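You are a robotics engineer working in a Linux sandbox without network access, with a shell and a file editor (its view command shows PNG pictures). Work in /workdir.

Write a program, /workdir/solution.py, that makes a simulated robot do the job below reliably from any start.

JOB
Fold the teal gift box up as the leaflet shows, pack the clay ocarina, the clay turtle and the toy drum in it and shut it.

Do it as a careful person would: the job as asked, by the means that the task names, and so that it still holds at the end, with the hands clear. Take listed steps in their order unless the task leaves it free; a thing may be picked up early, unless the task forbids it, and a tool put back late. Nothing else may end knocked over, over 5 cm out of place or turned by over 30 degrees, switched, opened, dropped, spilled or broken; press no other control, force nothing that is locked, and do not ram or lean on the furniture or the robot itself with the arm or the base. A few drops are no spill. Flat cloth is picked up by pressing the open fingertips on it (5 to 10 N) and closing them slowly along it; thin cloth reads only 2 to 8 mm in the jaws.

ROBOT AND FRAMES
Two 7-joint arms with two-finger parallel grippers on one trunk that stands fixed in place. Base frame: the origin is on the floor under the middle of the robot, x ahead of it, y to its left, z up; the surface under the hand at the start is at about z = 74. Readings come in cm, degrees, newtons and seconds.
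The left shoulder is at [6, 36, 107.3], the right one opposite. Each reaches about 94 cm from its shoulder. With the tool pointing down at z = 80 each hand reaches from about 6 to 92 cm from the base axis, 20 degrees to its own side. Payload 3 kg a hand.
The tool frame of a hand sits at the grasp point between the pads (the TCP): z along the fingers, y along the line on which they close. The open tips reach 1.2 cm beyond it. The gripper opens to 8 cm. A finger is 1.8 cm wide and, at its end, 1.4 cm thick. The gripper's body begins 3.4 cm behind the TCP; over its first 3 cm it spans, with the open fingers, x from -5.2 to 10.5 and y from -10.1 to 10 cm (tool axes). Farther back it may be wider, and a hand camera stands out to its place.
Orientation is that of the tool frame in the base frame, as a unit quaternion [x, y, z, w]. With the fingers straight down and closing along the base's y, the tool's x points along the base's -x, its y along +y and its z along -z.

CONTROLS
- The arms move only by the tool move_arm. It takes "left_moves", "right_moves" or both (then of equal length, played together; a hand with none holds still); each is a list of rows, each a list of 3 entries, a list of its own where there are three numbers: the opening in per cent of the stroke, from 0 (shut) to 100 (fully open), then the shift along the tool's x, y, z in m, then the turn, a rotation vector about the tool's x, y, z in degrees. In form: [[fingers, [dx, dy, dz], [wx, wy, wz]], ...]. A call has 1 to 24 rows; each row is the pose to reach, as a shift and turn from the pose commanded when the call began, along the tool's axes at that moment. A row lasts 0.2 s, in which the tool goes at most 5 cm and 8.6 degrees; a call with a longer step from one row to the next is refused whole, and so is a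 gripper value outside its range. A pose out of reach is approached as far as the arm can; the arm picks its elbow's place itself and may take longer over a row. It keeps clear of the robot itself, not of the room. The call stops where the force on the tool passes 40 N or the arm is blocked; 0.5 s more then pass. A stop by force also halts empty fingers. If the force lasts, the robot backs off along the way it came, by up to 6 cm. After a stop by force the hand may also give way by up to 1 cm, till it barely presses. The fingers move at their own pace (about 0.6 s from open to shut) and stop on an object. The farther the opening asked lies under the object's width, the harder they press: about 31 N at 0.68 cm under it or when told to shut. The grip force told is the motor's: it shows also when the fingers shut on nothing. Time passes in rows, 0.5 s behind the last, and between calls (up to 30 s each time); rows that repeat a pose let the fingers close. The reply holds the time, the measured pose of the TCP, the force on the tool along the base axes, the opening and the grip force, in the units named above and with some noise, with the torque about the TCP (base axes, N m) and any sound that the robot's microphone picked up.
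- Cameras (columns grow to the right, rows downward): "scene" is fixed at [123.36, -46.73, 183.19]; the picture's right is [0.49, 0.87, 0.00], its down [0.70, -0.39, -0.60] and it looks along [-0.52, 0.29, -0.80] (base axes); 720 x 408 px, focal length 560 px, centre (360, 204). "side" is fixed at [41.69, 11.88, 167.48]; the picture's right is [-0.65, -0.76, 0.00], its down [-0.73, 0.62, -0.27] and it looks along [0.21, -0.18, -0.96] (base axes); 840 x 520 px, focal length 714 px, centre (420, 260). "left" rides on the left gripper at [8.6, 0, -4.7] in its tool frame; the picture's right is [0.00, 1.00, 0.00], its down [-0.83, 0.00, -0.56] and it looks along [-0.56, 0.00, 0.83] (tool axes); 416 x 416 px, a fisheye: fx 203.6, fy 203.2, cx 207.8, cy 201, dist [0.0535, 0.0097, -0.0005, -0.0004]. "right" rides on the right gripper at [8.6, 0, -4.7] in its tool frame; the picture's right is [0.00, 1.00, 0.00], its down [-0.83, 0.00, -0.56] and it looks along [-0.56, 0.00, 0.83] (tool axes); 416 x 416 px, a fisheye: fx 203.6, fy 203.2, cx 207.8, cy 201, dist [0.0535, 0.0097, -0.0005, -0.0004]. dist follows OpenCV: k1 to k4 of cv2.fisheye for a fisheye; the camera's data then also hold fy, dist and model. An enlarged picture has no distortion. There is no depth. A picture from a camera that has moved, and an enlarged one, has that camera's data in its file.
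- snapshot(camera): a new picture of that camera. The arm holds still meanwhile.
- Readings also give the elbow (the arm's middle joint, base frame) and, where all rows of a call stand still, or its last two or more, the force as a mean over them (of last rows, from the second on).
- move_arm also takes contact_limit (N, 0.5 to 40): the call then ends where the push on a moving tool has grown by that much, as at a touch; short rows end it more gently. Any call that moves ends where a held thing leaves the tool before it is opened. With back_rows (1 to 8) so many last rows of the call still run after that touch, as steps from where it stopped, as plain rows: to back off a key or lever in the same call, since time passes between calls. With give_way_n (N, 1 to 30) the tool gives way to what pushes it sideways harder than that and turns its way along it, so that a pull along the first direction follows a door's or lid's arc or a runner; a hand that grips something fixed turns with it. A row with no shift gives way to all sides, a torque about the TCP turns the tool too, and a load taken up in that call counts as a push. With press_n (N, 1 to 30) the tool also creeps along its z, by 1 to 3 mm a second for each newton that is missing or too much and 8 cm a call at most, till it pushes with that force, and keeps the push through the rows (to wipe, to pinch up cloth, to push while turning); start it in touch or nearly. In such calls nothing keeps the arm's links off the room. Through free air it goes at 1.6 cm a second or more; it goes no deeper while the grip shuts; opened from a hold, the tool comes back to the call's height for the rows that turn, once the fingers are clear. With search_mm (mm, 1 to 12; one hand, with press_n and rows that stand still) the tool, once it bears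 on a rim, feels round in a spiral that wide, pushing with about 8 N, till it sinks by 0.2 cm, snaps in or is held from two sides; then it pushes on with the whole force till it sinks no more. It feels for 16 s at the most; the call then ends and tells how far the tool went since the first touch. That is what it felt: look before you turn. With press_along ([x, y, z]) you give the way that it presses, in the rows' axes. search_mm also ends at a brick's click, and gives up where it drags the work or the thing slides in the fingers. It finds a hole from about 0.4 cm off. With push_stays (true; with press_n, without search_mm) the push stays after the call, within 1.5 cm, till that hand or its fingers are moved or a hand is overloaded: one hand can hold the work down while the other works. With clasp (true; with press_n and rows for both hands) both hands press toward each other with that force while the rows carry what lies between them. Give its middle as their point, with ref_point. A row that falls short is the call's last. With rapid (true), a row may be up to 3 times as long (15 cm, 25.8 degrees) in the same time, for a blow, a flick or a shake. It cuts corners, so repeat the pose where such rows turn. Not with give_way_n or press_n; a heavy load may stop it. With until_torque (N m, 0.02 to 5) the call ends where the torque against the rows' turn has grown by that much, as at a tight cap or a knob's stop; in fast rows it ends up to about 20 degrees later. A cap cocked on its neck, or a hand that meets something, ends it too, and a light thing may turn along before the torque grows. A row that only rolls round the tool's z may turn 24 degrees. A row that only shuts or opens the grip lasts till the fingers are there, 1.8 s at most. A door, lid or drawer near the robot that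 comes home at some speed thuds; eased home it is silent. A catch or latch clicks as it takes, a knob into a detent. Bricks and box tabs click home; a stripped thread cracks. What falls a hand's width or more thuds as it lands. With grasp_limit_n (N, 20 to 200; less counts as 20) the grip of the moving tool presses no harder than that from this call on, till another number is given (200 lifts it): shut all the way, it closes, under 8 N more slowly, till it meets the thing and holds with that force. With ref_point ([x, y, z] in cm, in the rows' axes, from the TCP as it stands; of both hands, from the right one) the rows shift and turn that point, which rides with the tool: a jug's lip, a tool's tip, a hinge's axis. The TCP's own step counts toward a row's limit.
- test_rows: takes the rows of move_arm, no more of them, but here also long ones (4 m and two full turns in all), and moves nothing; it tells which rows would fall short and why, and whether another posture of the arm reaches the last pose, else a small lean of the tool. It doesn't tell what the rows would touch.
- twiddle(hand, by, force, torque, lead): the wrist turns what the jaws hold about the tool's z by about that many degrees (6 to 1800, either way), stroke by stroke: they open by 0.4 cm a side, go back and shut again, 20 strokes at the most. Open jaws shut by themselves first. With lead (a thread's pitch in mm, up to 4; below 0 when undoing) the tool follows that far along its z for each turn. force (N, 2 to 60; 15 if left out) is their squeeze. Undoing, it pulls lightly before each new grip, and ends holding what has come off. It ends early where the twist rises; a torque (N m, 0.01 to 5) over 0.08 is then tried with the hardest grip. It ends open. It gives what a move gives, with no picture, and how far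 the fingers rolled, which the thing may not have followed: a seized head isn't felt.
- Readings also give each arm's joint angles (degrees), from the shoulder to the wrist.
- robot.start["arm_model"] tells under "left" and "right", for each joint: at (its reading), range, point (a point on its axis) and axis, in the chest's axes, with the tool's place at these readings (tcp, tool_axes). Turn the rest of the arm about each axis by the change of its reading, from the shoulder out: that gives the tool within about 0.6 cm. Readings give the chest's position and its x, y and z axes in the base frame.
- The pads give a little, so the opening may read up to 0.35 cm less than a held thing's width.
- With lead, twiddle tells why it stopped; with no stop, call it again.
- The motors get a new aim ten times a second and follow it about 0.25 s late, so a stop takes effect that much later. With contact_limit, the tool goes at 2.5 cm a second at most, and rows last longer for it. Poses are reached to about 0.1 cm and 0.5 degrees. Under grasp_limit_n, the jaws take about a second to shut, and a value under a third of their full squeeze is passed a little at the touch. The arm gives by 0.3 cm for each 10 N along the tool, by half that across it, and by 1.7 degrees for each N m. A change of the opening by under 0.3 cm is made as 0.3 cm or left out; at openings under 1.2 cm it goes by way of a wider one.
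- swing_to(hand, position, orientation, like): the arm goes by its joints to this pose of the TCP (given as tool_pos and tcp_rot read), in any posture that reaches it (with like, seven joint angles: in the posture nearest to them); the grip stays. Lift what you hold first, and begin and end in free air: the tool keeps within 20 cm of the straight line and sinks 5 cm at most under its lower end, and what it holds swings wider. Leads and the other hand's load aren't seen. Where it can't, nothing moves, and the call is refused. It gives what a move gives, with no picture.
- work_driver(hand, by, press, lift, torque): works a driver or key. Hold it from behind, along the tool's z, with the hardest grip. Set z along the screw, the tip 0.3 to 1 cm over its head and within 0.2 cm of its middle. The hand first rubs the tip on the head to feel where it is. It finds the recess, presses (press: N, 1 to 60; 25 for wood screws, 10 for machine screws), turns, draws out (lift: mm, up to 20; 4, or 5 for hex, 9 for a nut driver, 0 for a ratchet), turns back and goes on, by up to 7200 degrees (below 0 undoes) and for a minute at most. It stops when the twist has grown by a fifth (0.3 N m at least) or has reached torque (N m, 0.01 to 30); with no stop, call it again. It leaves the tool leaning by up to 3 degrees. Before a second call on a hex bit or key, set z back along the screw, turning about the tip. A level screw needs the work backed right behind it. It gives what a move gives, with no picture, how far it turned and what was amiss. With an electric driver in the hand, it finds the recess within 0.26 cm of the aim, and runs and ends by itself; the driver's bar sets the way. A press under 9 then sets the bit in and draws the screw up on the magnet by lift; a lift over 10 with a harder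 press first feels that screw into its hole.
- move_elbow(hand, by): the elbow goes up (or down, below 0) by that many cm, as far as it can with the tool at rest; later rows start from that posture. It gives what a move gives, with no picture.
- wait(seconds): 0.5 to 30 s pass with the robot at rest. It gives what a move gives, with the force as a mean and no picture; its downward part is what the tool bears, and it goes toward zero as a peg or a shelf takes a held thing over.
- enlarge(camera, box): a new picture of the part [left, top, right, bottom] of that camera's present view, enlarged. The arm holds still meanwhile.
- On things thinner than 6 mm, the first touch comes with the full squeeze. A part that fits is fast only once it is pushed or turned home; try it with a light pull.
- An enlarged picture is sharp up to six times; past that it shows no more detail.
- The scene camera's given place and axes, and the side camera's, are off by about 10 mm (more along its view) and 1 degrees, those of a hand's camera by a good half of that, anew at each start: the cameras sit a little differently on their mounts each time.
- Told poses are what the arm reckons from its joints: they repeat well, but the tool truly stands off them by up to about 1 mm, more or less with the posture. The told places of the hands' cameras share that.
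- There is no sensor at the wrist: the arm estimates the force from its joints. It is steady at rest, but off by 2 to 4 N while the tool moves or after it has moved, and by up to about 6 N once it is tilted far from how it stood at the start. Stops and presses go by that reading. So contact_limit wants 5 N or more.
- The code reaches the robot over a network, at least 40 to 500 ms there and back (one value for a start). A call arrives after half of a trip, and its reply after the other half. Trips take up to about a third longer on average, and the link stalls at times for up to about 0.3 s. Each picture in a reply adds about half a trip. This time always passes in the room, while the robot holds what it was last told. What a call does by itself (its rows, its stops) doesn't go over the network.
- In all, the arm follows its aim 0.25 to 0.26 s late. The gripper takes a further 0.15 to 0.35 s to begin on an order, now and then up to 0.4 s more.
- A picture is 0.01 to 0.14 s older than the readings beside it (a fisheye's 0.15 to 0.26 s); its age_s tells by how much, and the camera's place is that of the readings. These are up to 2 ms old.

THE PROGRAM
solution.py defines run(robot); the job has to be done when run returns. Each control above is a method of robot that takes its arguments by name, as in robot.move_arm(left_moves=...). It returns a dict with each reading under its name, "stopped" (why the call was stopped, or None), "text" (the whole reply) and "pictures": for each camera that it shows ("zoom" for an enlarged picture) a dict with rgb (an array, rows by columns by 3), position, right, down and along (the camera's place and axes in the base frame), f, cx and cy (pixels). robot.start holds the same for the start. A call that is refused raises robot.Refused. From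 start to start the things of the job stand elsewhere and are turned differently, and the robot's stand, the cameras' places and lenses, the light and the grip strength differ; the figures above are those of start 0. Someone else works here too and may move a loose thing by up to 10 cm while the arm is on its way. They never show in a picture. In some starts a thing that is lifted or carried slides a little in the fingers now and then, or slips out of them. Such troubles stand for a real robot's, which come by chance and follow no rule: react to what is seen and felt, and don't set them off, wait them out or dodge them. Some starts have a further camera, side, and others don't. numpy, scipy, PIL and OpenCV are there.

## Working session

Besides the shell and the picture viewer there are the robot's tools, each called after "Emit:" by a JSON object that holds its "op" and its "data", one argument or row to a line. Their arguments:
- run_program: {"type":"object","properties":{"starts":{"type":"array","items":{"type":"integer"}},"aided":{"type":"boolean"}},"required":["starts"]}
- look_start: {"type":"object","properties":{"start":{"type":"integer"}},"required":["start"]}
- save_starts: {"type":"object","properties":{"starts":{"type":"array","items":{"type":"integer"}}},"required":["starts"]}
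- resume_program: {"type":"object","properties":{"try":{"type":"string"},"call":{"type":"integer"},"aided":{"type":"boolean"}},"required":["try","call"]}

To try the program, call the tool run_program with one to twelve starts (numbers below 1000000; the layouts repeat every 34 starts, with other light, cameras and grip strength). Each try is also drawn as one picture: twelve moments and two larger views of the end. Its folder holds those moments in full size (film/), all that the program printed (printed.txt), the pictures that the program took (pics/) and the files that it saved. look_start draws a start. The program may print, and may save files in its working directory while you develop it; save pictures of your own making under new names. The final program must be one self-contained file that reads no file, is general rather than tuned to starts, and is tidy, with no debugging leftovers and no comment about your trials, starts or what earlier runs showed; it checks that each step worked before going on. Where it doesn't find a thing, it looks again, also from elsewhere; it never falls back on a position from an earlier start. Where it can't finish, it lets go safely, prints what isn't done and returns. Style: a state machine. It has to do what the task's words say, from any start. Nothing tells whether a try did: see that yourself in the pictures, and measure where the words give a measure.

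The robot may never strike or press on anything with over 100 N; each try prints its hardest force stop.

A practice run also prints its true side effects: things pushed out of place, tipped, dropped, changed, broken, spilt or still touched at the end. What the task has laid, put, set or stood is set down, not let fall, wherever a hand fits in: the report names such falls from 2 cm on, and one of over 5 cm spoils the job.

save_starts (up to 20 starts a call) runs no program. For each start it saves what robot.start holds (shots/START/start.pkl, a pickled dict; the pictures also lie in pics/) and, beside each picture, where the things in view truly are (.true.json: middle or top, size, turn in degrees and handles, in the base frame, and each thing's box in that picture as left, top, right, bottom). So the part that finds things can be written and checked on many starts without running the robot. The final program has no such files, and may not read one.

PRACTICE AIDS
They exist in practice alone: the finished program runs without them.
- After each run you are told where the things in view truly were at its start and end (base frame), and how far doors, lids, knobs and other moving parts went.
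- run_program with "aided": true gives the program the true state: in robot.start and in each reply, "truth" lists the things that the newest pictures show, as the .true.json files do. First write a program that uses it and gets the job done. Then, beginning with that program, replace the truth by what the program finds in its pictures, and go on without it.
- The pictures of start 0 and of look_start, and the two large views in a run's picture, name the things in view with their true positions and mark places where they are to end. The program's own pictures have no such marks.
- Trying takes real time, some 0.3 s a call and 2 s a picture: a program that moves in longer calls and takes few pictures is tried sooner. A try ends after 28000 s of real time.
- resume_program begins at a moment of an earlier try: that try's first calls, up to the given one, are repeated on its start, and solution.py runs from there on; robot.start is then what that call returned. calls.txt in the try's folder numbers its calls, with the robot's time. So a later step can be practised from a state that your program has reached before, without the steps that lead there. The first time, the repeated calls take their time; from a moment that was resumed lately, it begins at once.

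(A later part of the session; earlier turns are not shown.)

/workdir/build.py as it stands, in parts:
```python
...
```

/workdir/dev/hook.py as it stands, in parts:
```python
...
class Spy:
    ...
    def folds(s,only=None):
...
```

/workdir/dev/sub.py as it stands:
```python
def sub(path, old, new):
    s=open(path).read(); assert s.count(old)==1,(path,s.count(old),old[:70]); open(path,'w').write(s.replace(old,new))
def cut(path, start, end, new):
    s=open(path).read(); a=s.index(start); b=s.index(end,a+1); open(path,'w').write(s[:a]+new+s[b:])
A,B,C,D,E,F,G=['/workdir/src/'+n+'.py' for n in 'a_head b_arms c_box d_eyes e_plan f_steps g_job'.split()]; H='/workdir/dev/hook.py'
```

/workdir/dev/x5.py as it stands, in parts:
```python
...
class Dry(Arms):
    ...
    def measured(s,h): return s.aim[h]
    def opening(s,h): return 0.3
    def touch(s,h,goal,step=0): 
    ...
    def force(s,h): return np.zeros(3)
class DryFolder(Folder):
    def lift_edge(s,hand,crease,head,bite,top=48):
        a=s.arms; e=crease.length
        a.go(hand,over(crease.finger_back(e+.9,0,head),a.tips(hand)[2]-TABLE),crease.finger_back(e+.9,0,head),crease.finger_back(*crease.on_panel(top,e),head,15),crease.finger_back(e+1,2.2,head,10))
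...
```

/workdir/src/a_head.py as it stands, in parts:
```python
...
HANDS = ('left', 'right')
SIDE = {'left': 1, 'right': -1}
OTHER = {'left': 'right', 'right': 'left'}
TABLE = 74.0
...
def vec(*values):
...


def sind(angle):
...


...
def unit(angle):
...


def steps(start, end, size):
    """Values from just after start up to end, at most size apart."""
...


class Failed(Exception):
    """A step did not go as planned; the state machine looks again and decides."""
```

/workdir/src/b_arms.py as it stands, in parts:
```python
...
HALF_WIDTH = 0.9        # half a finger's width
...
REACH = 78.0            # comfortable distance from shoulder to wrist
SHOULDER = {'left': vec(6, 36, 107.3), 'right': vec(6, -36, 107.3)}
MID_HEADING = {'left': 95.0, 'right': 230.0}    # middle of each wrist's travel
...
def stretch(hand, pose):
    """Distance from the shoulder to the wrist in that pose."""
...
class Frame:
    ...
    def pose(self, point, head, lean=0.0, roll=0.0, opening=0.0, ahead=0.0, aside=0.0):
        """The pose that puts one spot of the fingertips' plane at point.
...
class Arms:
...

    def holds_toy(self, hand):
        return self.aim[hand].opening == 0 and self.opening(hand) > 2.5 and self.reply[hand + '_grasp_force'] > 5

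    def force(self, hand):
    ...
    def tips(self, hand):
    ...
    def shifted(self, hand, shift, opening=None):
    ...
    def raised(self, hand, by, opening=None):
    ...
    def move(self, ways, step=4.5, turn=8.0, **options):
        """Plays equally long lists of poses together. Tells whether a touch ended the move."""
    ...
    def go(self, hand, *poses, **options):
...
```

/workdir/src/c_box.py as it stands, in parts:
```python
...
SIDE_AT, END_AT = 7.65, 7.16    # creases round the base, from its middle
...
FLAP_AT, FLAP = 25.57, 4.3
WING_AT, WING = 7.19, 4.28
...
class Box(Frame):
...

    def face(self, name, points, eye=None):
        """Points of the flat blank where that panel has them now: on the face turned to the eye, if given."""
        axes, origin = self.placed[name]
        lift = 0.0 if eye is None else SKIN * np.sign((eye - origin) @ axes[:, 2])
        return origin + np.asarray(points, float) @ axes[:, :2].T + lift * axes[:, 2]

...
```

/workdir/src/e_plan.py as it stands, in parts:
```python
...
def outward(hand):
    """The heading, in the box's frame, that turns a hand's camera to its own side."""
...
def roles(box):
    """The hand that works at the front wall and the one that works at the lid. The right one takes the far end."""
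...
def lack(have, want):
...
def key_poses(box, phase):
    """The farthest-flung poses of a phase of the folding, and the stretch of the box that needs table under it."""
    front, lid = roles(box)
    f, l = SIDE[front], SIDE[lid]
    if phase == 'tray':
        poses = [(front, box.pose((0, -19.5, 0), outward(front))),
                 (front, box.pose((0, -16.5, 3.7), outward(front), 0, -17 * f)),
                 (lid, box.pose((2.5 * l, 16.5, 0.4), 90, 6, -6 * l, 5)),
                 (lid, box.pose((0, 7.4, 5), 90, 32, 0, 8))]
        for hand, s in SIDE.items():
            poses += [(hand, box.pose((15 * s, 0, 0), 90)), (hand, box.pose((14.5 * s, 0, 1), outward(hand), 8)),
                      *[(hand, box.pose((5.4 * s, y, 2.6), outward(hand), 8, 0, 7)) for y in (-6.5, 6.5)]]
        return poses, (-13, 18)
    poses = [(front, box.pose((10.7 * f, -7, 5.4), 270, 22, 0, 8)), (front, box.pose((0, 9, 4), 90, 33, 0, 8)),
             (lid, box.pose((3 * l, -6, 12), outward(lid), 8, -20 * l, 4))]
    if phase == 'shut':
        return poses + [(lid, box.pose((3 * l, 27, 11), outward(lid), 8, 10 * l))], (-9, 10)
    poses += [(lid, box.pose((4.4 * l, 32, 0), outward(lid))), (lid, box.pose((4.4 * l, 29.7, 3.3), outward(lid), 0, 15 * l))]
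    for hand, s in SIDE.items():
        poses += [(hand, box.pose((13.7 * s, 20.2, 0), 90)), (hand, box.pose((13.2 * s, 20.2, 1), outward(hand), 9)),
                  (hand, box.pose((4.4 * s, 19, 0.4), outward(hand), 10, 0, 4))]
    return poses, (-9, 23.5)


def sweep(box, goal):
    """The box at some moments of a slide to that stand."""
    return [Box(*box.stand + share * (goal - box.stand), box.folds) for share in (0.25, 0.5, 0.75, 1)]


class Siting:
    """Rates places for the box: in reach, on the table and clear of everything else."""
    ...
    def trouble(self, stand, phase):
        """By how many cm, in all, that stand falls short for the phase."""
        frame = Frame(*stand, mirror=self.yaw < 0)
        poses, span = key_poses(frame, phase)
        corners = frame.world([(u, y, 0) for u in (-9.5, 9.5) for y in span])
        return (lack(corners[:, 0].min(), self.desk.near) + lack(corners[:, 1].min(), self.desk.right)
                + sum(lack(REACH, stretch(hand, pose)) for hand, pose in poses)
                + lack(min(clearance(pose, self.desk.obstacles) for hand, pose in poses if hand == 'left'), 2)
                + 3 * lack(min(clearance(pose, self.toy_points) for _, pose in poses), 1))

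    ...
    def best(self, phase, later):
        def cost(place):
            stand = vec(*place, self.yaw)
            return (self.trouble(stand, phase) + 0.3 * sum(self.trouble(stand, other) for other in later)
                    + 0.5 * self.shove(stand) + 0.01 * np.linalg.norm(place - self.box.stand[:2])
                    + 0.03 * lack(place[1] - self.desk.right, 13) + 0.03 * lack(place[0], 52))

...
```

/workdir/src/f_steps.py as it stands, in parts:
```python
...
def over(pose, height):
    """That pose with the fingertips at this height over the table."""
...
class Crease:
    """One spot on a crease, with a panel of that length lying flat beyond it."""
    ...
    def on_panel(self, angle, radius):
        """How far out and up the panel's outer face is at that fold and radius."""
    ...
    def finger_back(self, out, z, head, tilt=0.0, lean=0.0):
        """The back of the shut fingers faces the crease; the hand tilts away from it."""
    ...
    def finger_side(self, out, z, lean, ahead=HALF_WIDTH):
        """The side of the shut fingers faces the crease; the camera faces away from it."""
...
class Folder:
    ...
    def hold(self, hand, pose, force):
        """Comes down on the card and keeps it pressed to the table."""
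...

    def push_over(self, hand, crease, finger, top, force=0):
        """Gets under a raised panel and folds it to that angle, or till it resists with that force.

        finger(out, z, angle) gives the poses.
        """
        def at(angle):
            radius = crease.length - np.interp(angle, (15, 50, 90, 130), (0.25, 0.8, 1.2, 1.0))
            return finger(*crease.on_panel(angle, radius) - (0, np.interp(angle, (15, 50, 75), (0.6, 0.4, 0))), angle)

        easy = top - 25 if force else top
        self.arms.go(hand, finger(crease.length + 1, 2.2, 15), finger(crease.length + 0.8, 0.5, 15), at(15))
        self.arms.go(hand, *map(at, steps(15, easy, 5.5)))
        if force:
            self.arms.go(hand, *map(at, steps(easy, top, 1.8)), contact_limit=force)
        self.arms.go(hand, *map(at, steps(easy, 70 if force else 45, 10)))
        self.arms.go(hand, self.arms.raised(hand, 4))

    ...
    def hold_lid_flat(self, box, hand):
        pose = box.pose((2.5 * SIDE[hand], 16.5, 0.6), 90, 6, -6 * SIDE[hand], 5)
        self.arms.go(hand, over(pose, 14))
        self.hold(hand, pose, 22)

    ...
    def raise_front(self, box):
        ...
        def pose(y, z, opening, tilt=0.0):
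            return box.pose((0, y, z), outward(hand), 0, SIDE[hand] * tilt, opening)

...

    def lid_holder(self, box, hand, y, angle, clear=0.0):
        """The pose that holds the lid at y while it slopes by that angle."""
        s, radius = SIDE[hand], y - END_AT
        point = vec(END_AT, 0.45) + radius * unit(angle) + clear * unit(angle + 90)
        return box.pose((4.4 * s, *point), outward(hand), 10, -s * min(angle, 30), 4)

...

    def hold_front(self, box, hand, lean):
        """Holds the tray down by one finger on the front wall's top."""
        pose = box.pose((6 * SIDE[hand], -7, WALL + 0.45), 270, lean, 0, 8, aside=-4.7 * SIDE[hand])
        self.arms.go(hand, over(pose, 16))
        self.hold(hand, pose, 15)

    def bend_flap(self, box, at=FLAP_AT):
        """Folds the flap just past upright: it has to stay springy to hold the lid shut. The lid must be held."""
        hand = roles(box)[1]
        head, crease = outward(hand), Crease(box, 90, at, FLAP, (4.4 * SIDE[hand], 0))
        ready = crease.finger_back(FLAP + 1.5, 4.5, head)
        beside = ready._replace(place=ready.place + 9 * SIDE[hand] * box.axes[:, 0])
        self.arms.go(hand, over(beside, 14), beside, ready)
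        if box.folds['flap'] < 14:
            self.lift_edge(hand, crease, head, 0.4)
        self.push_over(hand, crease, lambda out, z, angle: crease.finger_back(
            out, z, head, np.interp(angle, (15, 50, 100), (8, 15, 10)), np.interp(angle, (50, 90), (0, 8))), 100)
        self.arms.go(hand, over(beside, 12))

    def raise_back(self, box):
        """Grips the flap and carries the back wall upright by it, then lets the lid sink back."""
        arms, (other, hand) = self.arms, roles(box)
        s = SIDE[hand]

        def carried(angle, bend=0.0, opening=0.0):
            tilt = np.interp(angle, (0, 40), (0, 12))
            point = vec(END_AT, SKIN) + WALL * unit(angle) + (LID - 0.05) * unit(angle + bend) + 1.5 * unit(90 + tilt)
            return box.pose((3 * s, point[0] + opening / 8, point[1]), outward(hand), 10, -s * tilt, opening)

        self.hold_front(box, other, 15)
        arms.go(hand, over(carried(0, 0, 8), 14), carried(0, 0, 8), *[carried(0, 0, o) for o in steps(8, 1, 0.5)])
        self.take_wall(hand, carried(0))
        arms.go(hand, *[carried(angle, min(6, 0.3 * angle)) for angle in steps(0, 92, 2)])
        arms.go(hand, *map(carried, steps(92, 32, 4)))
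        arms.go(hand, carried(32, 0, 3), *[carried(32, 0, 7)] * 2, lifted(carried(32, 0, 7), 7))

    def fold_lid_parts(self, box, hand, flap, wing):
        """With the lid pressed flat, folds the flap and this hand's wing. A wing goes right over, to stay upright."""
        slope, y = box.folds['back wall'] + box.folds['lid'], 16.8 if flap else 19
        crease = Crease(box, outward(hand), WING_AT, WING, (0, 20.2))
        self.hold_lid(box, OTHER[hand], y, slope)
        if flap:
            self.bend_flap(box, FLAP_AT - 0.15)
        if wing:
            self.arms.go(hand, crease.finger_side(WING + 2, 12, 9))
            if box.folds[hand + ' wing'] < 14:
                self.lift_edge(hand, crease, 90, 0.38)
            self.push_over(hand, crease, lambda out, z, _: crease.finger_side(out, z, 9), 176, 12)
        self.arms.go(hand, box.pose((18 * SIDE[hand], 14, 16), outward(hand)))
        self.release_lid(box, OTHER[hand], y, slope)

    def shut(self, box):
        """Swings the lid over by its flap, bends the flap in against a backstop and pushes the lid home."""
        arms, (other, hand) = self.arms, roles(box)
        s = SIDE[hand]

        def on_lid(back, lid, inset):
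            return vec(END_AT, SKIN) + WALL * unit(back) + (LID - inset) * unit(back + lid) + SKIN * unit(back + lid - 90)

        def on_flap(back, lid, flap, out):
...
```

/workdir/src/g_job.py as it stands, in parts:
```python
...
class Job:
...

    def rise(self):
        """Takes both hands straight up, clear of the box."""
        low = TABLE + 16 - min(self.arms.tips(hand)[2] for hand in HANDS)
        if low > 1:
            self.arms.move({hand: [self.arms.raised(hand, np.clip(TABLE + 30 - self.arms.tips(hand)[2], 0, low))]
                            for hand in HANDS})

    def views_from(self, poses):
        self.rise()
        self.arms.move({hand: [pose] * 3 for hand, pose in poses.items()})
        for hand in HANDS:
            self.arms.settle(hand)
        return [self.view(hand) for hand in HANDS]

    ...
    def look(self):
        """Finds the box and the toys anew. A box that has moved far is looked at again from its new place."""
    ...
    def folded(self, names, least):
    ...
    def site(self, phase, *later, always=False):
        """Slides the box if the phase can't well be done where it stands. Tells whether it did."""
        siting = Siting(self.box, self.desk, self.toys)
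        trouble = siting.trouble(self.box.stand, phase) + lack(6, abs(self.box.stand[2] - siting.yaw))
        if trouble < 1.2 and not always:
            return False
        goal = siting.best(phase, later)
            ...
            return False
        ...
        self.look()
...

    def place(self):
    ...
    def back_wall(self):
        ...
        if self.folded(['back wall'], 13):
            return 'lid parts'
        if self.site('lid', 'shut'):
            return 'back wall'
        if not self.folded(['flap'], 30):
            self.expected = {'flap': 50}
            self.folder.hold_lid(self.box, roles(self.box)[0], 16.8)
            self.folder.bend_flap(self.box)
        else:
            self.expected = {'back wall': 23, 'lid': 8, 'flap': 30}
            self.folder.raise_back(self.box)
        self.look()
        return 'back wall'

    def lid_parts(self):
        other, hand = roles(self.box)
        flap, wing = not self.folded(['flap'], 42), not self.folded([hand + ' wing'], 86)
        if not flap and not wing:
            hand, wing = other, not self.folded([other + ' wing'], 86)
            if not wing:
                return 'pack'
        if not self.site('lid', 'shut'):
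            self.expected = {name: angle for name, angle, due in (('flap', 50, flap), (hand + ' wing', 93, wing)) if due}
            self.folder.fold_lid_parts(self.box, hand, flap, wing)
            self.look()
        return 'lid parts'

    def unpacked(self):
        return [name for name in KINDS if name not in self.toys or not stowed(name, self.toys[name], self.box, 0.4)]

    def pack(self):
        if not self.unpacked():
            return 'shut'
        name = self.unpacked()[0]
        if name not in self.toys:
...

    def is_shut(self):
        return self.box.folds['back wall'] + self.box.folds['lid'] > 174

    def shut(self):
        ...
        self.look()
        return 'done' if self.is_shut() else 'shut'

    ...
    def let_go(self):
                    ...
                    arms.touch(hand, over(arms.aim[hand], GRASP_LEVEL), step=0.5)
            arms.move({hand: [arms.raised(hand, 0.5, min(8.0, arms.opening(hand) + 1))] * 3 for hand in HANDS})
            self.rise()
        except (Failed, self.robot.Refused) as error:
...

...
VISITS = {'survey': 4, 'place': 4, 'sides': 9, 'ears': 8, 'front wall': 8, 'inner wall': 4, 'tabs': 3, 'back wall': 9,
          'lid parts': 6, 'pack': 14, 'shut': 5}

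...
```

```bash
cd /workdir && PYTHONPATH=dev python3 - <<'EOF'
from sub import *
# lid holder, flap and wings as separate steps
cut(F,"    def lid_holder(","    def hold_front(",'''    def lid_holder(self, box, hand, spot, angle, clear=0.0):
        """The pose that holds the lid at that spot (U, Y and the hand's lean) while it slopes by that angle."""
        s, (u, y, lean) = SIDE[hand], spot
        point = vec(END_AT, 0.3 + HALF_WIDTH * sind(lean)) + (y - END_AT) * unit(angle) + clear * unit(angle + 90)
        return box.pose((u * s, *point), outward(hand), lean, -s * min(angle, 30), 4)

    def hold_lid(self, box, hand, spot):
        """Presses the lid, which may slope up, flat to the table."""
        way = [self.lid_holder(box, hand, spot, angle) for angle in steps(box.lid_slope() + 12, 5, 4)]
        self.arms.go(hand, over(way[0], 18), *way)
        self.hold(hand, self.lid_holder(box, hand, spot, 0, 0.15), 24)

    def release_lid(self, box, hand, spot):
        top = box.lid_slope() + 8
        self.arms.go(hand, *[self.lid_holder(box, hand, spot, angle) for angle in steps(0, top, 3)],
                     self.lid_holder(box, hand, spot, top, 8))

''')
cut(F,"    def bend_flap(","    def raise_back(",'''    def bend_flap(self, box):
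        """Folds the flap just past upright: it has to stay springy to hold the lid shut."""
        (other, hand), spot = roles(box), (5.2, 16.8, 18)
        head, crease = outward(hand), Crease(box, 90, FLAP_AT - 0.1, FLAP, (4.4 * SIDE[hand], 0))
        ready = crease.finger_back(FLAP + 1.5, 4.5, head, 0, 4)
        beside = ready._replace(place=ready.place + 9 * SIDE[hand] * box.axes[:, 0])
        self.hold_lid(box, other, spot)
        self.arms.go(hand, over(beside, 14), beside, ready)
        if box.folds['flap'] < 14:
            self.lift_edge(hand, crease, head, 0.4, lean=4)
        self.push_over(hand, crease, lambda out, z, angle: crease.finger_back(
            out, z, head, np.interp(angle, (15, 50, 100), (8, 15, 10)), np.interp(angle, (50, 90), (4, 8))), 100)
        self.arms.go(hand, over(beside, 7), over(beside, 14))
        self.release_lid(box, other, spot)

''')
cut(F,"    def fold_lid_parts(","    def shut(",'''    def fold_wing(self, box, hand):
        """Folds this hand's wing right over, so that it then stays upright."""
        crease, spot = Crease(box, outward(hand), WING_AT, WING, (0, 20.2)), (4.7, 19, 7)
        self.hold_lid(box, OTHER[hand], spot)
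        self.arms.go(hand, crease.finger_side(WING + 4.5, 14, 9), crease.finger_side(WING + 2.5, 4, 9))
        if box.folds[hand + ' wing'] < 14:
            self.arms.go(hand, crease.finger_back(WING + 2.2, 4, 90))
            self.lift_edge(hand, crease, 90, 0.38)
        self.push_over(hand, crease, lambda out, z, _: crease.finger_side(out, z, 9), 176, 12)
        self.arms.go(hand, box.pose((18 * SIDE[hand], 14, 16), outward(hand)))
        self.release_lid(box, OTHER[hand], spot)

''')
cut(F,"    def lift_edge(","    def push_over(",'''    def lift_edge(self, hand, crease, head, bite, top=48, lean=0.0):
        """Feels for a flat panel's edge, bites into it and raises it, so that it then stays off the table."""
        def finger(out, z=0.0, tilt=0.0):
            return crease.finger_back(out, z + 0.05 + HALF_WIDTH * sind(lean), head, tilt, lean)

        arms, edge = self.arms, crease.length
        out = crease.box.axes @ vec(*unit(crease.way), 0)
        ready = finger(edge + 0.9)
        arms.go(hand, over(ready, arms.tips(hand)[2] - TABLE), finger(edge + 1.1, 1.45))
        if arms.touch(hand, ready) and arms.tips(hand)[2] > TABLE + 0.3:
            raise Failed('something lies in the way of the %s hand' % hand)
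        free = arms.force(hand)
        for _ in range(4):
            arms.touch(hand, finger(edge - 1.2), step=0.15)
            felt = edge + 0.9 + (arms.measured(hand).place - ready.place) @ out
            arms.go(hand, finger(felt - bite))
            if (arms.force(hand) - free) @ out > 3.3:
                break
        else:
            raise Failed('the %s hand did not feel the edge' % hand)
        crease.at += felt - edge
        arms.go(hand, *[finger(*crease.on_panel(a, edge - bite), np.interp(a, (10, 50), (0, 15))) for a in steps(0, top, 3)])
        arms.go(hand, finger(edge + 1, 2.15, 10), step=1)

''')
sub(F,"        pose = box.pose((2.5 * SIDE[hand], 16.5, 0.6), 90, 6, -6 * SIDE[hand], 5)\n",
      "        pose = box.pose((2.8 * SIDE[hand], 16.5, 0.65), 90, 6, -12 * SIDE[hand])\n")
sub(F,"            return box.pose((0, y, z), outward(hand), 0, SIDE[hand] * tilt, opening)",
      "            return box.pose((0, y, z), outward(hand), 4, SIDE[hand] * tilt, opening)")
sub(C,"    def face(self, name",'''    def lid_slope(self):
        return self.folds['back wall'] + self.folds['lid']

    def face(self, name''')
# planner
sub(E,"(lid, box.pose((2.5 * l, 16.5, 0.4), 90, 6, -6 * l, 5)),","(lid, box.pose((2.8 * l, 16.5, 0.4), 90, 6, -12 * l)),")
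cut(E,"    poses = [(front, box.pose((10.7 * f","def sweep(",'''    poses = [(front, box.pose((10.7 * f, -7, 5.4), 270, 22, 0, 8))]
    if phase == 'shut':
        return poses + [(front, box.pose((0, 12.5, 6), 90, 33, 0, 8)),
                        (lid, box.pose((3 * l, -4.5, 7.5), outward(lid), 8, -35 * l, 3)),
                        (lid, box.pose((3 * l, 27, 11), outward(lid), 8, 10 * l))], (-9, 10)
    poses += [(lid, box.pose((4.4 * l, 32, 0), outward(lid), 4)), (lid, box.pose((13.4 * l, 32.6, 4), outward(lid), 4)),
              (lid, box.pose((4.4 * l, 29.7, 3.3), outward(lid), 4, 15 * l))]
    for hand, s in SIDE.items():
        poses += [(hand, box.pose((13.7 * s, 20.2, 0), 90)), (hand, box.pose((13.2 * s, 20.2, 1), outward(hand), 9)),
                  (hand, box.pose((4.7 * s, 19, 0.4), outward(hand), 7, 0, 4))]
    return poses, (-9, 23.5)


''')
sub(E,"                + sum(lack(REACH, stretch(hand, pose)) for hand, pose in poses)\n",
      "                + sum(lack(REACH, stretch(hand, pose)) for hand, pose in poses)\n                + lack(min(pose.place[0] for _, pose in poses), ELBOW_ROOM)\n")
sub(E,"+ 0.03 * lack(place[1] - self.desk.right, 13) + 0.03 * lack(place[0], 52))","+ 0.03 * lack(place[1] - self.desk.right, 13) + 0.1 * lack(place[1], -18) + 0.03 * lack(place[0], 52))")
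sub(A,"SHOULDER = {","ELBOW_ROOM = 26.5       # nearer to the trunk than this, two hands get in each other's way\nSHOULDER = {")
# job
cut(G,"        if not self.folded(['flap'], 30):","    def unpacked(",'''        if not self.folded(['flap'], 30):
            self.expected = {'flap': 50}
            self.folder.bend_flap(self.box)
        else:
            self.expected = {'back wall': 23, 'lid': 8, 'flap': 30}
            self.folder.raise_back(self.box)
        self.look()
        return 'back wall'

    def flap(self):
        if self.folded(['flap'], 42):
            return 'wings'
        if not self.site('lid', 'shut'):
            self.expected = {'flap': 50}
            self.folder.bend_flap(self.box)
            self.look()
        return 'flap'

    def wings(self):
        hands = [hand for hand in HANDS if not self.folded([hand + ' wing'], 86)]
        if not hands:
            self.site('shut')
            return 'pack'
        if not self.site('lid', 'shut'):
            self.expected = {hands[0] + ' wing': 93}
            self.folder.fold_wing(self.box, hands[0])
            self.look()
        return 'wings'

''')
sub(G,"            return 'lid parts'\n        if self.site('lid', 'shut'):","            return 'flap'\n        if self.site('lid', 'shut'):")
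sub(G,"'lid parts': 6,","'flap': 4, 'wings': 7,")
cut(G,"    def is_shut(","    def shut(","")
sub(G,"return 'done' if self.is_shut() else 'shut'","return 'done' if self.box.lid_slope() > 174 else 'shut'")
cut(G,"    def rise(","    def views_from(",'''    def rise(self):
        """Takes both hands up and a little apart, clear of the box."""
        arms = self.arms
        low = TABLE + 16 - min(arms.tips(hand)[2] for hand in HANDS)
        if low > 1:
            heights = {hand: np.clip(TABLE + 30 - arms.tips(hand)[2], 0, low) for hand in HANDS}
            arms.move({hand: [arms.shifted(hand, height * vec(0, 0.25 * SIDE[hand], 1))] for hand, height in heights.items()})

''')
sub(G,"            arms.move({hand: [arms.raised(hand, 0.5, min(8.0, arms.opening(hand) + 1))] * 3 for hand in HANDS})\n",
'''            arms.move({hand: [arms.raised(hand, 0, min(8.0, arms.opening(hand) + 1)) if arms.grips(hand)
                              else arms.raised(hand, 2)] * 4 for hand in HANDS})
''')
sub(B,'''    def holds_toy(self, hand):
        return self.aim[hand].opening == 0 and self.opening(hand) > 2.5 and self.reply[hand + '_grasp_force'] > 5
''','''    def grips(self, hand):
        return self.opening(hand) > self.aim[hand].opening + 0.1 and self.reply[hand + '_grasp_force'] > 5

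    def holds_toy(self, hand):
        return self.grips(hand) and self.aim[hand].opening == 0 and self.opening(hand) > 2.5
''')
EOF
./build.py final && cd dev && cat v1.py | head -20 && python3 p1.py 2>&1 | cut -c1-200
```

```text
1466 lines
import pickle,sys,time,load
globals().update(load.load())
np.set_printoptions(precision=2,suppress=True,linewidth=200)
def views_of(d): return [View(h,d[k+h],d[k+h]['tool'][1]) for k in ('surveyz_','lookz_') for h in HANDS]
def draw(v,box):
    im=cv2.resize(v.rgb[...,::-1].clip(0,255).astype(np.uint8),None,fx=2,fy=2)
    im[cv2.resize(v.unknown.astype(np.uint8),None,fx=2,fy=2)>0]//=2
    for n,p in v.skyline(box).items():
        for q in v.project(box.face(n,p,v.eye)): cv2.circle(im,tuple(np.round((q*2+0.5)*16).astype(int)),16,(0,0,255),-1,shift=4)
    return im
if __name__=='__main__':
  for s in sys.argv[1:]:
    d=pickle.load(open(f'/workdir/runs/036_start{s}/data.pkl','rb')); t=time.process_time()
    V=views_of(d); t1=time.process_time()
    c=search_box(V[:2],{}); m=[misfit(V[:2],b) for b in c]; b=c[np.argmin(m)]; t2=time.process_time()
    b2,mt=calibrate(V,b); T=d['truth']['teal gift box']; tr=vec(*T['centre'][:2],T['yaw'])
    e=lambda b:(b.stand-tr+180)%360-180
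    g=np.concatenate([v.gaps(b2,v.skyline(b2)) for v in V])
    print(s,np.array(m),e(b),e(b2),'mis %.3f gap %.2f %.2f'%(misfit(V,b2),np.median(g),np.median(abs(g))),mt['left'],mt['right'],'t %.1f %.1f %.1f'%(t1-t,t2-t1,time.process_time()-t2))
  cv2.imwrite('/workdir/v/a.png',np.hstack([draw(V[1],b2),draw(V[2],b2)]))
Traceback (most recent call last):
  File "/workdir/dev/p1.py", line 8, in <module>
    S=Siting(b,desk,toys); g=S.best('tray',['lid','shut']); o='%d (%.0f %.0f %.0f)->(%.1f %.1f) tr %.1f %.1f %.1f sh %.1f'%(s,*b.stand,*g[:2],*[S.trouble(g,p) for p in ('tray','lid','shut')],S.shove(g
                             ~~~~~~^^^^^^^^^^^^^^^^^^^^^^^
  File "src", line 669, in best
  File "src", line 665, in cost
  File "src", line 647, in trouble
NameError: name 'ELBOW_ROOM' is not definedTraceback (most recent call last):
  File "<stdin>", line 102, in <module>
  File "/workdir/dev/sub.py", line 2, in sub
    s=open(path).read(); assert s.count(old)==1,(path,s.count(old),old[:70]); open(path,'w').write(s.replace(old,new))
                                ^^^^^^^^^^^^^^^
AssertionError: ('/workdir/src/a_head.py', 0, 'SHOULDER = {')
```

```bash
cd /workdir && PYTHONPATH=dev python3 - <<'EOF'
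from sub import *
sub(B,"SHOULDER = {","ELBOW_ROOM = 26.5       # nearer to the trunk than this, two hands get in each other's way\nSHOULDER = {")
# job
cut(G,"        if not self.folded(['flap'], 30):","    def unpacked(",'''        if not self.folded(['flap'], 30):
            self.expected = {'flap': 50}
            self.folder.bend_flap(self.box)
        else:
            self.expected = {'back wall': 23, 'lid': 8, 'flap': 30}
            self.folder.raise_back(self.box)
        self.look()
        return 'back wall'

    def flap(self):
        if self.folded(['flap'], 42):
            return 'wings'
        if not self.site('lid', 'shut'):
            self.expected = {'flap': 50}
            self.folder.bend_flap(self.box)
            self.look()
        return 'flap'

    def wings(self):
        hands = [hand for hand in HANDS if not self.folded([hand + ' wing'], 86)]
        if not hands:
            self.site('shut')
            return 'pack'
        if not self.site('lid', 'shut'):
            self.expected = {hands[0] + ' wing': 93}
            self.folder.fold_wing(self.box, hands[0])
            self.look()
        return 'wings'

''')
sub(G,"            return 'lid parts'\n        if self.site('lid', 'shut'):","            return 'flap'\n        if self.site('lid', 'shut'):")
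sub(G,"'lid parts': 6,","'flap': 4, 'wings': 7,")
cut(G,"    def is_shut(","    def shut(","")
sub(G,"return 'done' if self.is_shut() else 'shut'","return 'done' if self.box.lid_slope() > 174 else 'shut'")
cut(G,"    def rise(","    def views_from(",'''    def rise(self):
        """Takes both hands up and a little apart, clear of the box."""
        arms = self.arms
        low = TABLE + 16 - min(arms.tips(hand)[2] for hand in HANDS)
        if low > 1:
            heights = {hand: np.clip(TABLE + 30 - arms.tips(hand)[2], 0, low) for hand in HANDS}
            arms.move({hand: [arms.shifted(hand, height * vec(0, 0.25 * SIDE[hand], 1))] for hand, height in heights.items()})

''')
sub(G,"            arms.move({hand: [arms.raised(hand, 0.5, min(8.0, arms.opening(hand) + 1))] * 3 for hand in HANDS})\n",
'''            arms.move({hand: [arms.raised(hand, 0, min(8.0, arms.opening(hand) + 1)) if arms.grips(hand)
                              else arms.raised(hand, 2)] * 4 for hand in HANDS})
''')
sub(B,'''    def holds_toy(self, hand):
        return self.aim[hand].opening == 0 and self.opening(hand) > 2.5 and self.reply[hand + '_grasp_force'] > 5
''','''    def grips(self, hand):
        return self.opening(hand) > self.aim[hand].opening + 0.1 and self.reply[hand + '_grasp_force'] > 5

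    def holds_toy(self, hand):
        return self.grips(hand) and self.aim[hand].opening == 0 and self.opening(hand) > 2.5
''')
EOF
./build.py final && cd dev && python3 p1.py 2>&1 | cut -c1-200
```

```text
1475 lines
0 (58 -15 -91)->(46.0 -11.5) tr 0.0 0.2 2.7 sh 0.0 =>(43.0 -11.0) 0.0 0.0 sh 0.0 | l 125/-16 c3.7 -3.4,1.6 c0.0 | l 129/-8 c2.2 2.9,1.6 c0.0 | r 258/0 c0.3 -0.1,-2.9 c0.1 t0,1
1 (67 -14 68)->(56.0 -10.5) tr 0.0 3.1 0.7 sh 0.0 =>(59.0 -9.0) 0.1 2.6 sh 0.0 | l -22/-8 c0.7 -3.4,1.6 c0.0 | l 53/-8 c1.4 2.9,1.6 c0.0 | r 253/-8 c1.0 -0.1,-2.9 c0.1 t0,1
2 (60 -4 91)->(55.0 -7.5) tr 0.0 4.1 0.0 sh 0.0 =>(59.5 -2.5) 0.0 0.1 sh 0.0 | l 116/0 c1.5 -3.4,1.6 c0.0 | l -55/0 c1.5 2.9,1.6 c0.0 | l 47/0 c0.0 -0.1,-2.9 c0.1 t0,1
3 (56 1 71)->(55.0 -7.5) tr 0.0 4.1 0.0 sh 0.0 =>(59.5 -1.5) 0.0 0.0 sh 0.0 | l 251/0 c0.0 -3.4,1.6 c0.0 | l 89/-24 c2.0 2.9,1.6 c0.0 | r 257/0 c0.3 -0.1,-2.9 c0.1 t0,1
4 (68 -18 110)->(57.5 -14.5) tr 0.1 1.6 4.1 sh 0.0 =>(58.0 -8.5) 1.4 1.5 sh 0.0 | l 42/-40 c7.0 -3.4,1.6 c0.0 | r 259/-16 c2.7 2.9,1.6 c0.0 | r 268/-24 c2.3 -0.1,-2.9 c0.1 t0,1
5 (57 -8 101)->(56.5 -11.5) tr 0.0 2.6 1.7 sh 1.0 =>(59.0 -11.5) 0.1 3.8 sh 0.0 | r 278/-8 c3.2 -3.4,1.6 c0.0 | l 133/0 c0.5 2.9,1.6 c0.0 | l 246/0 c0.0 -0.1,-2.9 c0.1 t0,1
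6 (52 -1 -114)->(46.0 -6.5) tr 0.0 1.5 0.0 sh 0.0 =>(44.0 -5.5) 0.0 0.0 sh 0.0 | l 120/-16 c1.6 -3.4,1.6 c0.0 | l 16/0 c0.7 2.9,1.6 c0.0 | l 70/0 c0.0 -0.1,-2.9 c0.1 t0,1
7 (65 -2 94)->(55.0 -7.5) tr 0.0 4.1 0.0 sh 0.0 =>(59.5 -1.5) 0.0 0.0 sh 0.0 | l -32/0 c0.0 -3.4,1.6 c0.0 | l 91/0 c0.0 2.9,1.6 c0.0 | l 87/0 c0.0 -0.1,-2.9 c0.1 t0,1
8 (62 -11 80)->(56.0 -10.0) tr 0.0 3.1 0.5 sh 0.0 =>(59.5 -2.5) 0.0 0.1 sh 0.0 | l 88/0 c0.0 -3.4,1.6 c0.0 | r 281/-8 c2.6 2.9,1.6 c0.0 | l 88/-8 c5.6 -0.1,-2.9 c0.1 t0,1
9 (51 -11 108)->(56.5 -12.5) tr 0.0 2.6 2.2 sh 0.0 =>(59.0 -9.0) 0.1 2.6 sh 0.0 | l 40/0 c0.0 -3.4,1.6 c0.0 | l 249/-16 c2.1 2.9,1.6 c0.0 | l 92/-16 c1.3 -0.1,-2.9 c0.1 t0,1
10 (70 -16 73)->(57.0 -14.0) tr 0.0 2.1 3.4 sh 0.0 =>(59.0 -9.5) 0.1 2.8 sh 0.0 | l -49/-8 c0.9 -3.4,1.6 c0.0 | l 52/-8 c0.7 2.9,1.6 c0.0 | l 85/-8 c0.7 -0.1,-2.9 c0.1 t0,1
11 (63 -3 85)->(56.0 -10.0) tr 0.0 4.1 0.5 sh 0.0 =>(59.5 -1.5) 0.0 0.0 sh 0.0 | l 11/-24 c2.0 -3.4,1.6 c0.0 | l 45/-16 c2.8 2.9,1.6 c0.0 | l 99/0 c0.0 -0.1,-2.9 c0.1 t0,1
12 (67 -10 112)->(56.5 -11.5) tr 0.0 2.6 1.7 sh 0.0 =>(59.0 -8.5) 0.1 2.3 sh 0.0 | l -17/0 c0.7 -3.4,1.6 c0.0 | l 221/0 c0.7 2.9,1.6 c0.0 | l 104/0 c0.0 -0.1,-2.9 c0.1 t0,1
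13 (60 -13 119)->(57.0 -14.0) tr 0.0 2.1 3.4 sh 0.0 =>(59.0 -16.0) 0.1 6.2 sh 0.0 | l 22/-32 c2.7 -3.4,1.6 c0.0 | l -14/0 c0.0 2.9,1.6 c0.0 | l -47/0 c0.0 -0.1,-2.9 c0.1 t0,1
14 (65 -20 82)->(58.5 -18.5) tr 0.0 0.6 7.2 sh 0.0 =>(59.0 -9.5) 0.1 2.8 sh 0.0 | r 352/-24 c2.5 -3.4,1.6 c0.0 | l 39/-8 c2.2 2.9,1.6 c0.0 | r 271/-24 c2.3 -0.1,-2.9 c0.1 t0,1
15 (53 -6 -92)->(46.0 -8.5) tr 0.0 0.9 0.9 sh 0.0 =>(44.5 -8.5) 0.0 0.0 sh 0.0 | r 281/0 c0.3 -3.4,1.6 c0.0 | l 244/0 c0.0 2.9,1.6 c0.0 | r 259/0 c0.3 -0.1,-2.9 c0.1 t0,1
16 (51 -23 113)->(52.5 -24.0) tr 0.0 6.6 7.0 sh 0.0 =>(62.5 -23.5) 0.0 13.3 sh 0.0 | r 88/0 c0.3 -3.4,1.6 c0.0 | r 235/0 c0.9 2.9,1.6 c0.0 | r 74/0 c0.3 -0.1,-2.9 c0.1 t0,1
17 (65 -11 77)->(56.0 -10.0) tr 0.0 4.1 0.5 sh 0.0 =>(59.5 -3.0) 0.0 0.3 sh 0.0 | l -18/-24 c2.0 -3.4,1.6 c0.0 | l 107/0 c2.3 2.9,1.6 c0.0 | l -37/-8 c0.7 -0.1,-2.9 c0.1 t0,1
18 (64 -0 85)->(55.5 -9.5) tr 0.0 3.6 0.0 sh 0.0 =>(59.5 -1.5) 0.0 0.0 sh 0.0 | l 6/0 c0.2 -3.4,1.6 c0.0 | l 151/0 c0.0 2.9,1.6 c0.0 | l 248/0 c0.0 -0.1,-2.9 c0.1 t0,1
19 (61 -16 65)->(56.5 -12.0) tr 0.0 2.6 1.9 sh 0.0 =>(59.0 -11.0) 0.1 3.6 sh 0.0 | l 166/0 c0.7 -3.4,1.6 c0.0 | l 57/-24 c4.0 2.9,1.6 c0.0 | r 262/0 c0.3 -0.1,-2.9 c0.1 t0,1
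20 (68 -8 81)->(57.0 -13.0) tr 0.0 2.1 2.9 sh 0.0 =>(59.0 -3.0) 0.1 0.0 sh 0.0 | l -17/-24 c6.9 -3.4,1.6 c0.0 | l 92/-8 c2.0 2.9,1.6 c0.0 | l 78/-8 c0.7 -0.1,-2.9 c0.1 t0,1
21 (60 -3 96)->(56.0 -10.0) tr 0.0 4.6 0.5 sh 0.0 =>(59.5 -1.5) 0.0 0.0 sh 0.0 | l 92/0 c0.0 -3.4,1.6 c0.0 | l 84/-8 c0.7 2.9,1.6 c0.0 | l -58/-40 c3.3 -0.1,-2.9 c0.1 t0,1
22 (70 -14 91)->(57.0 -13.0) tr 0.0 2.1 2.9 sh 0.0 =>(59.0 -11.0) 0.1 3.6 sh 0.0 | l -33/-24 c2.0 -3.4,1.6 c0.0 | l 76/-8 c3.5 2.9,1.6 c0.0 | l -57/-32 c5.8 -0.1,-2.9 c0.1 t0,1
23 (60 -13 121)->(54.5 -14.5) tr 0.0 4.6 1.6 sh 0.0 =>(66.0 -13.0) 0.0 10.6 sh 0.0 | l -11/-16 c2.8 -2.4,2.6 c0.3 | r 286/0 c0.5 2.9,1.1 c0.1 | r 103/0 c0.3 -0.6,-2.9 c0.0 t0,1
24 (56 -0 -121)->(46.0 -6.5) tr 0.0 1.5 0.0 sh 0.0 =>(44.0 -5.5) 0.0 0.0 sh 0.0 | l -54/0 c0.8 -3.4,1.6 c0.0 | l -62/0 c1.5 2.9,1.6 c0.0 | l 250/0 c0.0 -0.1,-2.9 c0.1 t0,1
25 (47 -8 -80)->(46.0 -7.0) tr 0.0 1.3 0.1 sh 0.0 =>(44.5 -7.0) 0.0 0.0 sh 0.0 | l -26/-16 c1.3 -3.4,1.6 c0.0 | l -11/0 c0.0 2.9,1.6 c0.0 | l 58/0 c0.0 -0.1,-2.9 c0.1 t0,1
26 (69 -2 93)->(56.5 -11.0) tr 0.1 8.1 1.4 sh 0.0 =>(62.0 -1.5) 0.0 2.0 sh 0.0 | l -43/-32 c3.9 -3.4,1.6 c0.0 | l 116/-24 c2.3 2.9,1.6 c0.0 | r 273/-8 c1.0 -0.1,-2.9 c0.1 t0,1
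27 (56 -21 -93)->(46.0 -15.0) tr 0.0 0.0 4.8 sh 0.0 =>(39.0 -15.5) 0.0 0.0 sh 0.0 | r 287/0 c0.3 -3.4,1.6 c0.0 | l 58/-8 c1.4 2.9,1.6 c0.0 | r 253/0 c0.3 -0.1,-2.9 c0.1 t0,1
28 (51 -6 100)->(55.5 -9.5) tr 0.0 3.6 0.0 sh 0.0 =>(59.0 -4.5) 0.1 0.5 sh 0.0 | l 43/0 c0.0 -3.4,1.6 c0.0 | l 115/-8 c2.9 2.9,1.6 c0.0 | l 62/0 c0.6 -0.1,-2.9 c0.1 t0,1
29 (67 -13 76)->(56.0 -10.0) tr 0.0 3.1 0.5 sh 0.0 =>(59.5 -1.5) 0.0 0.0 sh 0.0 | l -53/-24 c3.5 -3.4,1.6 c0.0 | l 75/-8 c5.1 2.9,1.6 c0.0 | r 273/-24 c2.3 -0.1,-2.9 c0.1 t0,1
30 (58 -14 62)->(55.5 -12.0) tr 0.0 3.6 1.1 sh 0.0 =>(59.0 -8.0) 0.1 2.1 sh 0.0 | r 332/0 c1.0 -3.4,1.6 c0.0 | l 244/-16 c1.6 2.9,1.6 c0.0 | l 75/-8 c0.7 -0.1,-2.9 c0.1 t0,1
31 (63 -20 65)->(56.0 -16.0) tr 0.0 3.1 3.7 sh 0.0 =>(59.0 -11.0) 0.1 3.6 sh 0.0 | r 266/-24 c3.1 -3.4,1.6 c0.0 | l 36/-16 c1.3 2.9,1.6 c0.0 | l 14/0 c0.0 -0.1,-2.9 c0.1 t0,1
32 (62 -12 68)->(57.5 -14.5) tr 0.0 1.6 4.1 sh 0.0 =>(59.0 -6.5) 0.1 1.4 sh 0.0 | l 123/-16 c3.4 -3.4,1.6 c0.0 | l 6/0 c0.0 2.9,1.6 c0.0 | r 277/-8 c1.0 -0.1,-2.9 c0.1 t0,1
33 (62 -11 101)->(56.5 -12.5) tr 0.0 2.6 2.2 sh 0.0 =>(59.0 -4.0) 0.1 0.3 sh 0.0 | l -1/-16 c8.8 -3.4,1.6 c0.0 | l 246/-8 c5.8 2.9,1.6 c0.0 | r 272/-16 c4.0 -0.1,-2.9 c0.1 t0,1
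```

```bash
cd /workdir && PYTHONPATH=dev python3 - <<'EOF'
from sub import *
sub(G,"            self.site('shut')\n            return 'pack'","            return 'pack'")
sub(G,"        siting = Siting(self.box, self.desk, self.toys)\n","        siting = Siting(self.box, self.desk, {name: toy for name, toy in self.toys.items() if name in self.unpacked()})\n")
EOF
grep -E "STATE|LOOK|##" runs/043_start60/log.txt | cut -c1-160; grep -E "STATE|LOOK|##" runs/041_start47/log.txt | cut -c1-160 | tail -12; ls runs/043_start60/ck* runs/041_start47/ck*
```

```text
STATE sides call 31 t53
LOOK 51 (57.0 -12.9 90.3) mis 0.037 cpu 0.2 err -0.11 0.02 0.3 ls=0/0 rs=81/82
STATE sides call 51 t98
LOOK 71 (57.2 -12.9 90.2) mis 0.037 cpu 0.2 err -0.11 0.03 0.2 ls=3/3 rs=80/82
STATE sides call 71 t144
LOOK 92 (57.3 -13.0 90.0) mis 0.051 cpu 0.2 err -0.14 0.00 -0.0 ls=81/81 rs=81/82
STATE sides call 92 t189
STATE ears call 92 t189
LOOK 110 (57.3 -13.0 90.2) mis 0.037 cpu 0.3 err -0.01 0.00 0.2 ls=81/81 rs=75/72 lbe=-12/-13 lfe=-12/-13 rbe=85/85 rfe=85/85
STATE ears call 110 t233
LOOK 128 (57.4 -12.9 90.1) mis 0.023 cpu 0.3 err -0.02 0.06 0.1 ls=75/72 rs=83/82 lbe=84/84 lfe=87/84 rbe=86/85 rfe=85/85
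STATE ears call 128 t277
STATE front wall call 128 t277
LOOK 146 (57.3 -12.9 89.7) mis 0.027 cpu 0.3 err -0.07 0.07 -0.3 ls=75/72 rs=83/82 fw=1/1 wt=28/40 iw=16/3
STATE front wall call 146 t318
LOOK 160 (57.2 -13.0 89.4) mis 0.030 cpu 0.3 err -0.12 0.00 0.4 ls=75/72 rs=83/81 fw=41/40 wt=30/35 iw=7/2
STATE front wall call 160 t352
STATE inner wall call 160 t352
## Trouble with inner wall: the inner wall does not lie against the front wall
LOOK 177 (57.6 -12.6 89.4) mis 0.036 cpu 0.3 err -0.18 0.04 0.4 ls=85/82 rs=83/83 fw=57/51 wt=49/54 iw=33/47
STATE inner wall call 177 t393
## Trouble with inner wall: the inner wall does not lie against the front wall
LOOK 194 (57.5 -12.9 90.3) mis 0.037 cpu 0.3 err -0.12 0.08 0.3 ls=84/82 rs=84/83 fw=61/24 wt=64/55 iw=57/47
STATE front wall call 114 t235
LOOK 128 (56.6 -14.7 91.1) mis 0.053 cpu 0.3 err 0.12 -0.08 0.1 ls=71/67 rs=76/74 fw=40/39 wt=33/35 iw=4/2
STATE front wall call 128 t269
STATE inner wall call 128 t269
## Trouble with inner wall: the inner wall does not lie against the front wall
LOOK 146 (56.5 -14.9 90.5) mis 0.050 cpu 0.3 err 0.07 -0.03 -0.5 ls=78/75 rs=78/75 fw=50/48 wt=52/43 iw=-7/4
STATE inner wall call 146 t309
## Trouble with inner wall: the inner wall does not lie against the front wall
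LOOK 165 (56.5 -15.1 89.7) mis 0.052 cpu 0.3 err 0.10 -0.03 -0.3 ls=77/75 rs=79/75 fw=52/51 wt=65/45 iw=-18/4
STATE inner wall call 165 t349
## Trouble with inner wall: the inner wall does not lie against the front wall
LOOK 183 (56.4 -15.3 88.9) mis 0.054 cpu 0.3 err 0.11 -0.06 -0.1 ls=77/75 rs=79/75 fw=52/51 wt=72/46 iw=-24/4
runs/041_start47/ck010.pkl
runs/041_start47/ck020.pkl
runs/041_start47/ck042.pkl
runs/041_start47/ck064.pkl
runs/041_start47/ck080.pkl
runs/041_start47/ck096.pkl
runs/041_start47/ck114.pkl
runs/041_start47/ck128.pkl
runs/041_start47/ck146.pkl
runs/041_start47/ck165.pkl
runs/043_start60/ck031.pkl
runs/043_start60/ck051.pkl
runs/043_start60/ck071.pkl
runs/043_start60/ck092.pkl
runs/043_start60/ck110.pkl
runs/043_start60/ck128.pkl
runs/043_start60/ck146.pkl
runs/043_start60/ck160.pkl
runs/043_start60/ck177.pkl
```

```bash
cd /workdir && ./build.py dev trouble=2 ck=043_start60:160,043_start60:177:back_wall,041_start47:128,041_start36:201
```

```text
1593 lines
```

Emit:
{"op": "resume_program", "data": {
  "try": "043_start60",
  "call": 160,
  "aided": true
}}

```text
start 60: the program ran to its end; ended at 437 s after 38 calls; force stops 0; side effects: none; picture: runs/048_start60/film.png
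truly, at the start (base frame, cm): teal gift box middle [69.2, -2.0, 74.1], turned 93.0 degrees; clay ocarina middle [89.9, 13.2, 75.1], turned 107.0 degrees; teal gift box inside top [69.0, -2.0, 74.3], turned 93.0 degrees; clay turtle middle [64.6, 16.7, 75.1], turned 131.0 degrees; toy drum middle [56.0, 17.5, 75.1], turned -102.0 degrees; leaflet middle [65.0, 32.3, 87.3], turned 0.0 degrees; teal gift box left back ear middle [60.0, -12.7, 74.1], turned to 0.0 degrees (shut 90.0, open 0.0); teal gift box left lid wing middle [50.4, -12.0, 74.1], turned to 0.0 degrees (shut 90.0, open 0.0); teal gift box left side middle [69.7, -12.2, 74.1], turned to -0.0 degrees (shut 90.0, open 0.0); teal gift box right lid wing middle [49.5, 6.2, 74.1], turned to 0.0 degrees (shut 90.0, open 0.0); teal gift box back wall middle [59.5, -2.5, 74.1], turned to -0.0 degrees (shut 90.0, open 0.0); teal gift box lid middle [50.3, -2.9, 74.1], turned to 0.0 degrees (shut 90.0, open 0.0); teal gift box right back ear middle [59.0, 7.7, 74.1], turned to 0.0 degrees (shut 90.0, open 0.0); teal gift box left front ear middle [79.4, -11.7, 74.1], turned to -0.0 degrees (shut 90.0, open 0.0); teal gift box lid flap middle [41.5, -3.3, 74.1], turned to 0.0 degrees (shut 90.0, open 0.0); teal gift box right side middle [68.7, 8.2, 74.1], turned to -0.0 degrees (shut 90.0, open 0.0)
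truly, at the end (base frame, cm): teal gift box middle [58.4, -11.8, 74.2], turned 90.0 degrees; clay ocarina middle [89.9, 13.2, 75.1], turned 107.0 degrees; teal gift box inside top [58.2, -11.8, 74.3], turned 90.0 degrees; clay turtle middle [64.6, 16.7, 75.1], turned 131.0 degrees; toy drum middle [56.0, 17.5, 75.1], turned -102.0 degrees; teal gift box left back ear middle [51.3, -16.6, 76.8], turned to 84.9 degrees (shut 90.0, open 0.0); teal gift box right back ear middle [51.2, -7.0, 76.6], turned to 83.4 degrees (shut 90.0, open 0.0); teal gift box left side middle [58.4, -19.5, 76.7], turned to 88.6 degrees (shut 90.0, open 0.0); teal gift box right side middle [58.4, -4.2, 76.7], turned to 91.7 degrees (shut 90.0, open 0.0); teal gift box left lid wing middle [39.1, -20.9, 74.2], turned to 0.0 degrees (shut 90.0, open 0.0); teal gift box right lid wing middle [39.2, -2.6, 74.2], turned to 0.4 degrees (shut 90.0, open 0.0); teal gift box back wall middle [48.6, -11.8, 74.2], turned to 0.0 degrees (shut 90.0, open 0.0); teal gift box lid middle [39.4, -11.8, 74.2], turned to -0.1 degrees (shut 90.0, open 0.0); teal gift box wall top middle [65.2, -11.8, 79.4], turned to 70.6 degrees (shut 90.0, open 0.0); teal gift box left front ear middle [65.2, -16.6, 76.8], turned to 89.6 degrees (shut 90.0, open 0.0); teal gift box right front ear middle [65.2, -7.1, 76.6], turned to 89.6 degrees (shut 90.0, open 0.0)
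truly, parts that move: teal gift box left back ear turns from 90 (shut) to 0 (open) degrees: 0 at the start, -48.2 to 162.4 on the way, 84.9 at the end; teal gift box left lid wing turns from 90 (shut) to 0 (open) degrees: 0 at the start, 0 to 0 on the way, 0 at the end; teal gift box left side turns from 90 (shut) to 0 (open) degrees: -0 at the start, -0.8 to 152.7 on the way, 88.6 at the end; teal gift box right lid wing turns from 90 (shut) to 0 (open) degrees: 0 at the start, 0 to 0.5 on the way, 0.4 at the end; teal gift box back wall turns from 90 (shut) to 0 (open) degrees: -0 at the start, -0.2 to 2 on the way, 0 at the end; teal gift box lid turns from 90 (shut) to 0 (open) degrees: 0 at the start, -0.3 to 0 on the way, -0.1 at the end; teal gift box right back ear turns from 90 (shut) to 0 (open) degrees: 0 at the start, -37.7 to 160.4 on the way, 83.4 at the end; teal gift box left front ear turns from 90 (shut) to 0 (open) degrees: -0 at the start, -48.3 to 160.9 on the way, 89.6 at the end
Trouble with inner wall: the inner wall does not lie against the front wall
Trouble with inner wall: the inner wall does not lie against the front wall
```

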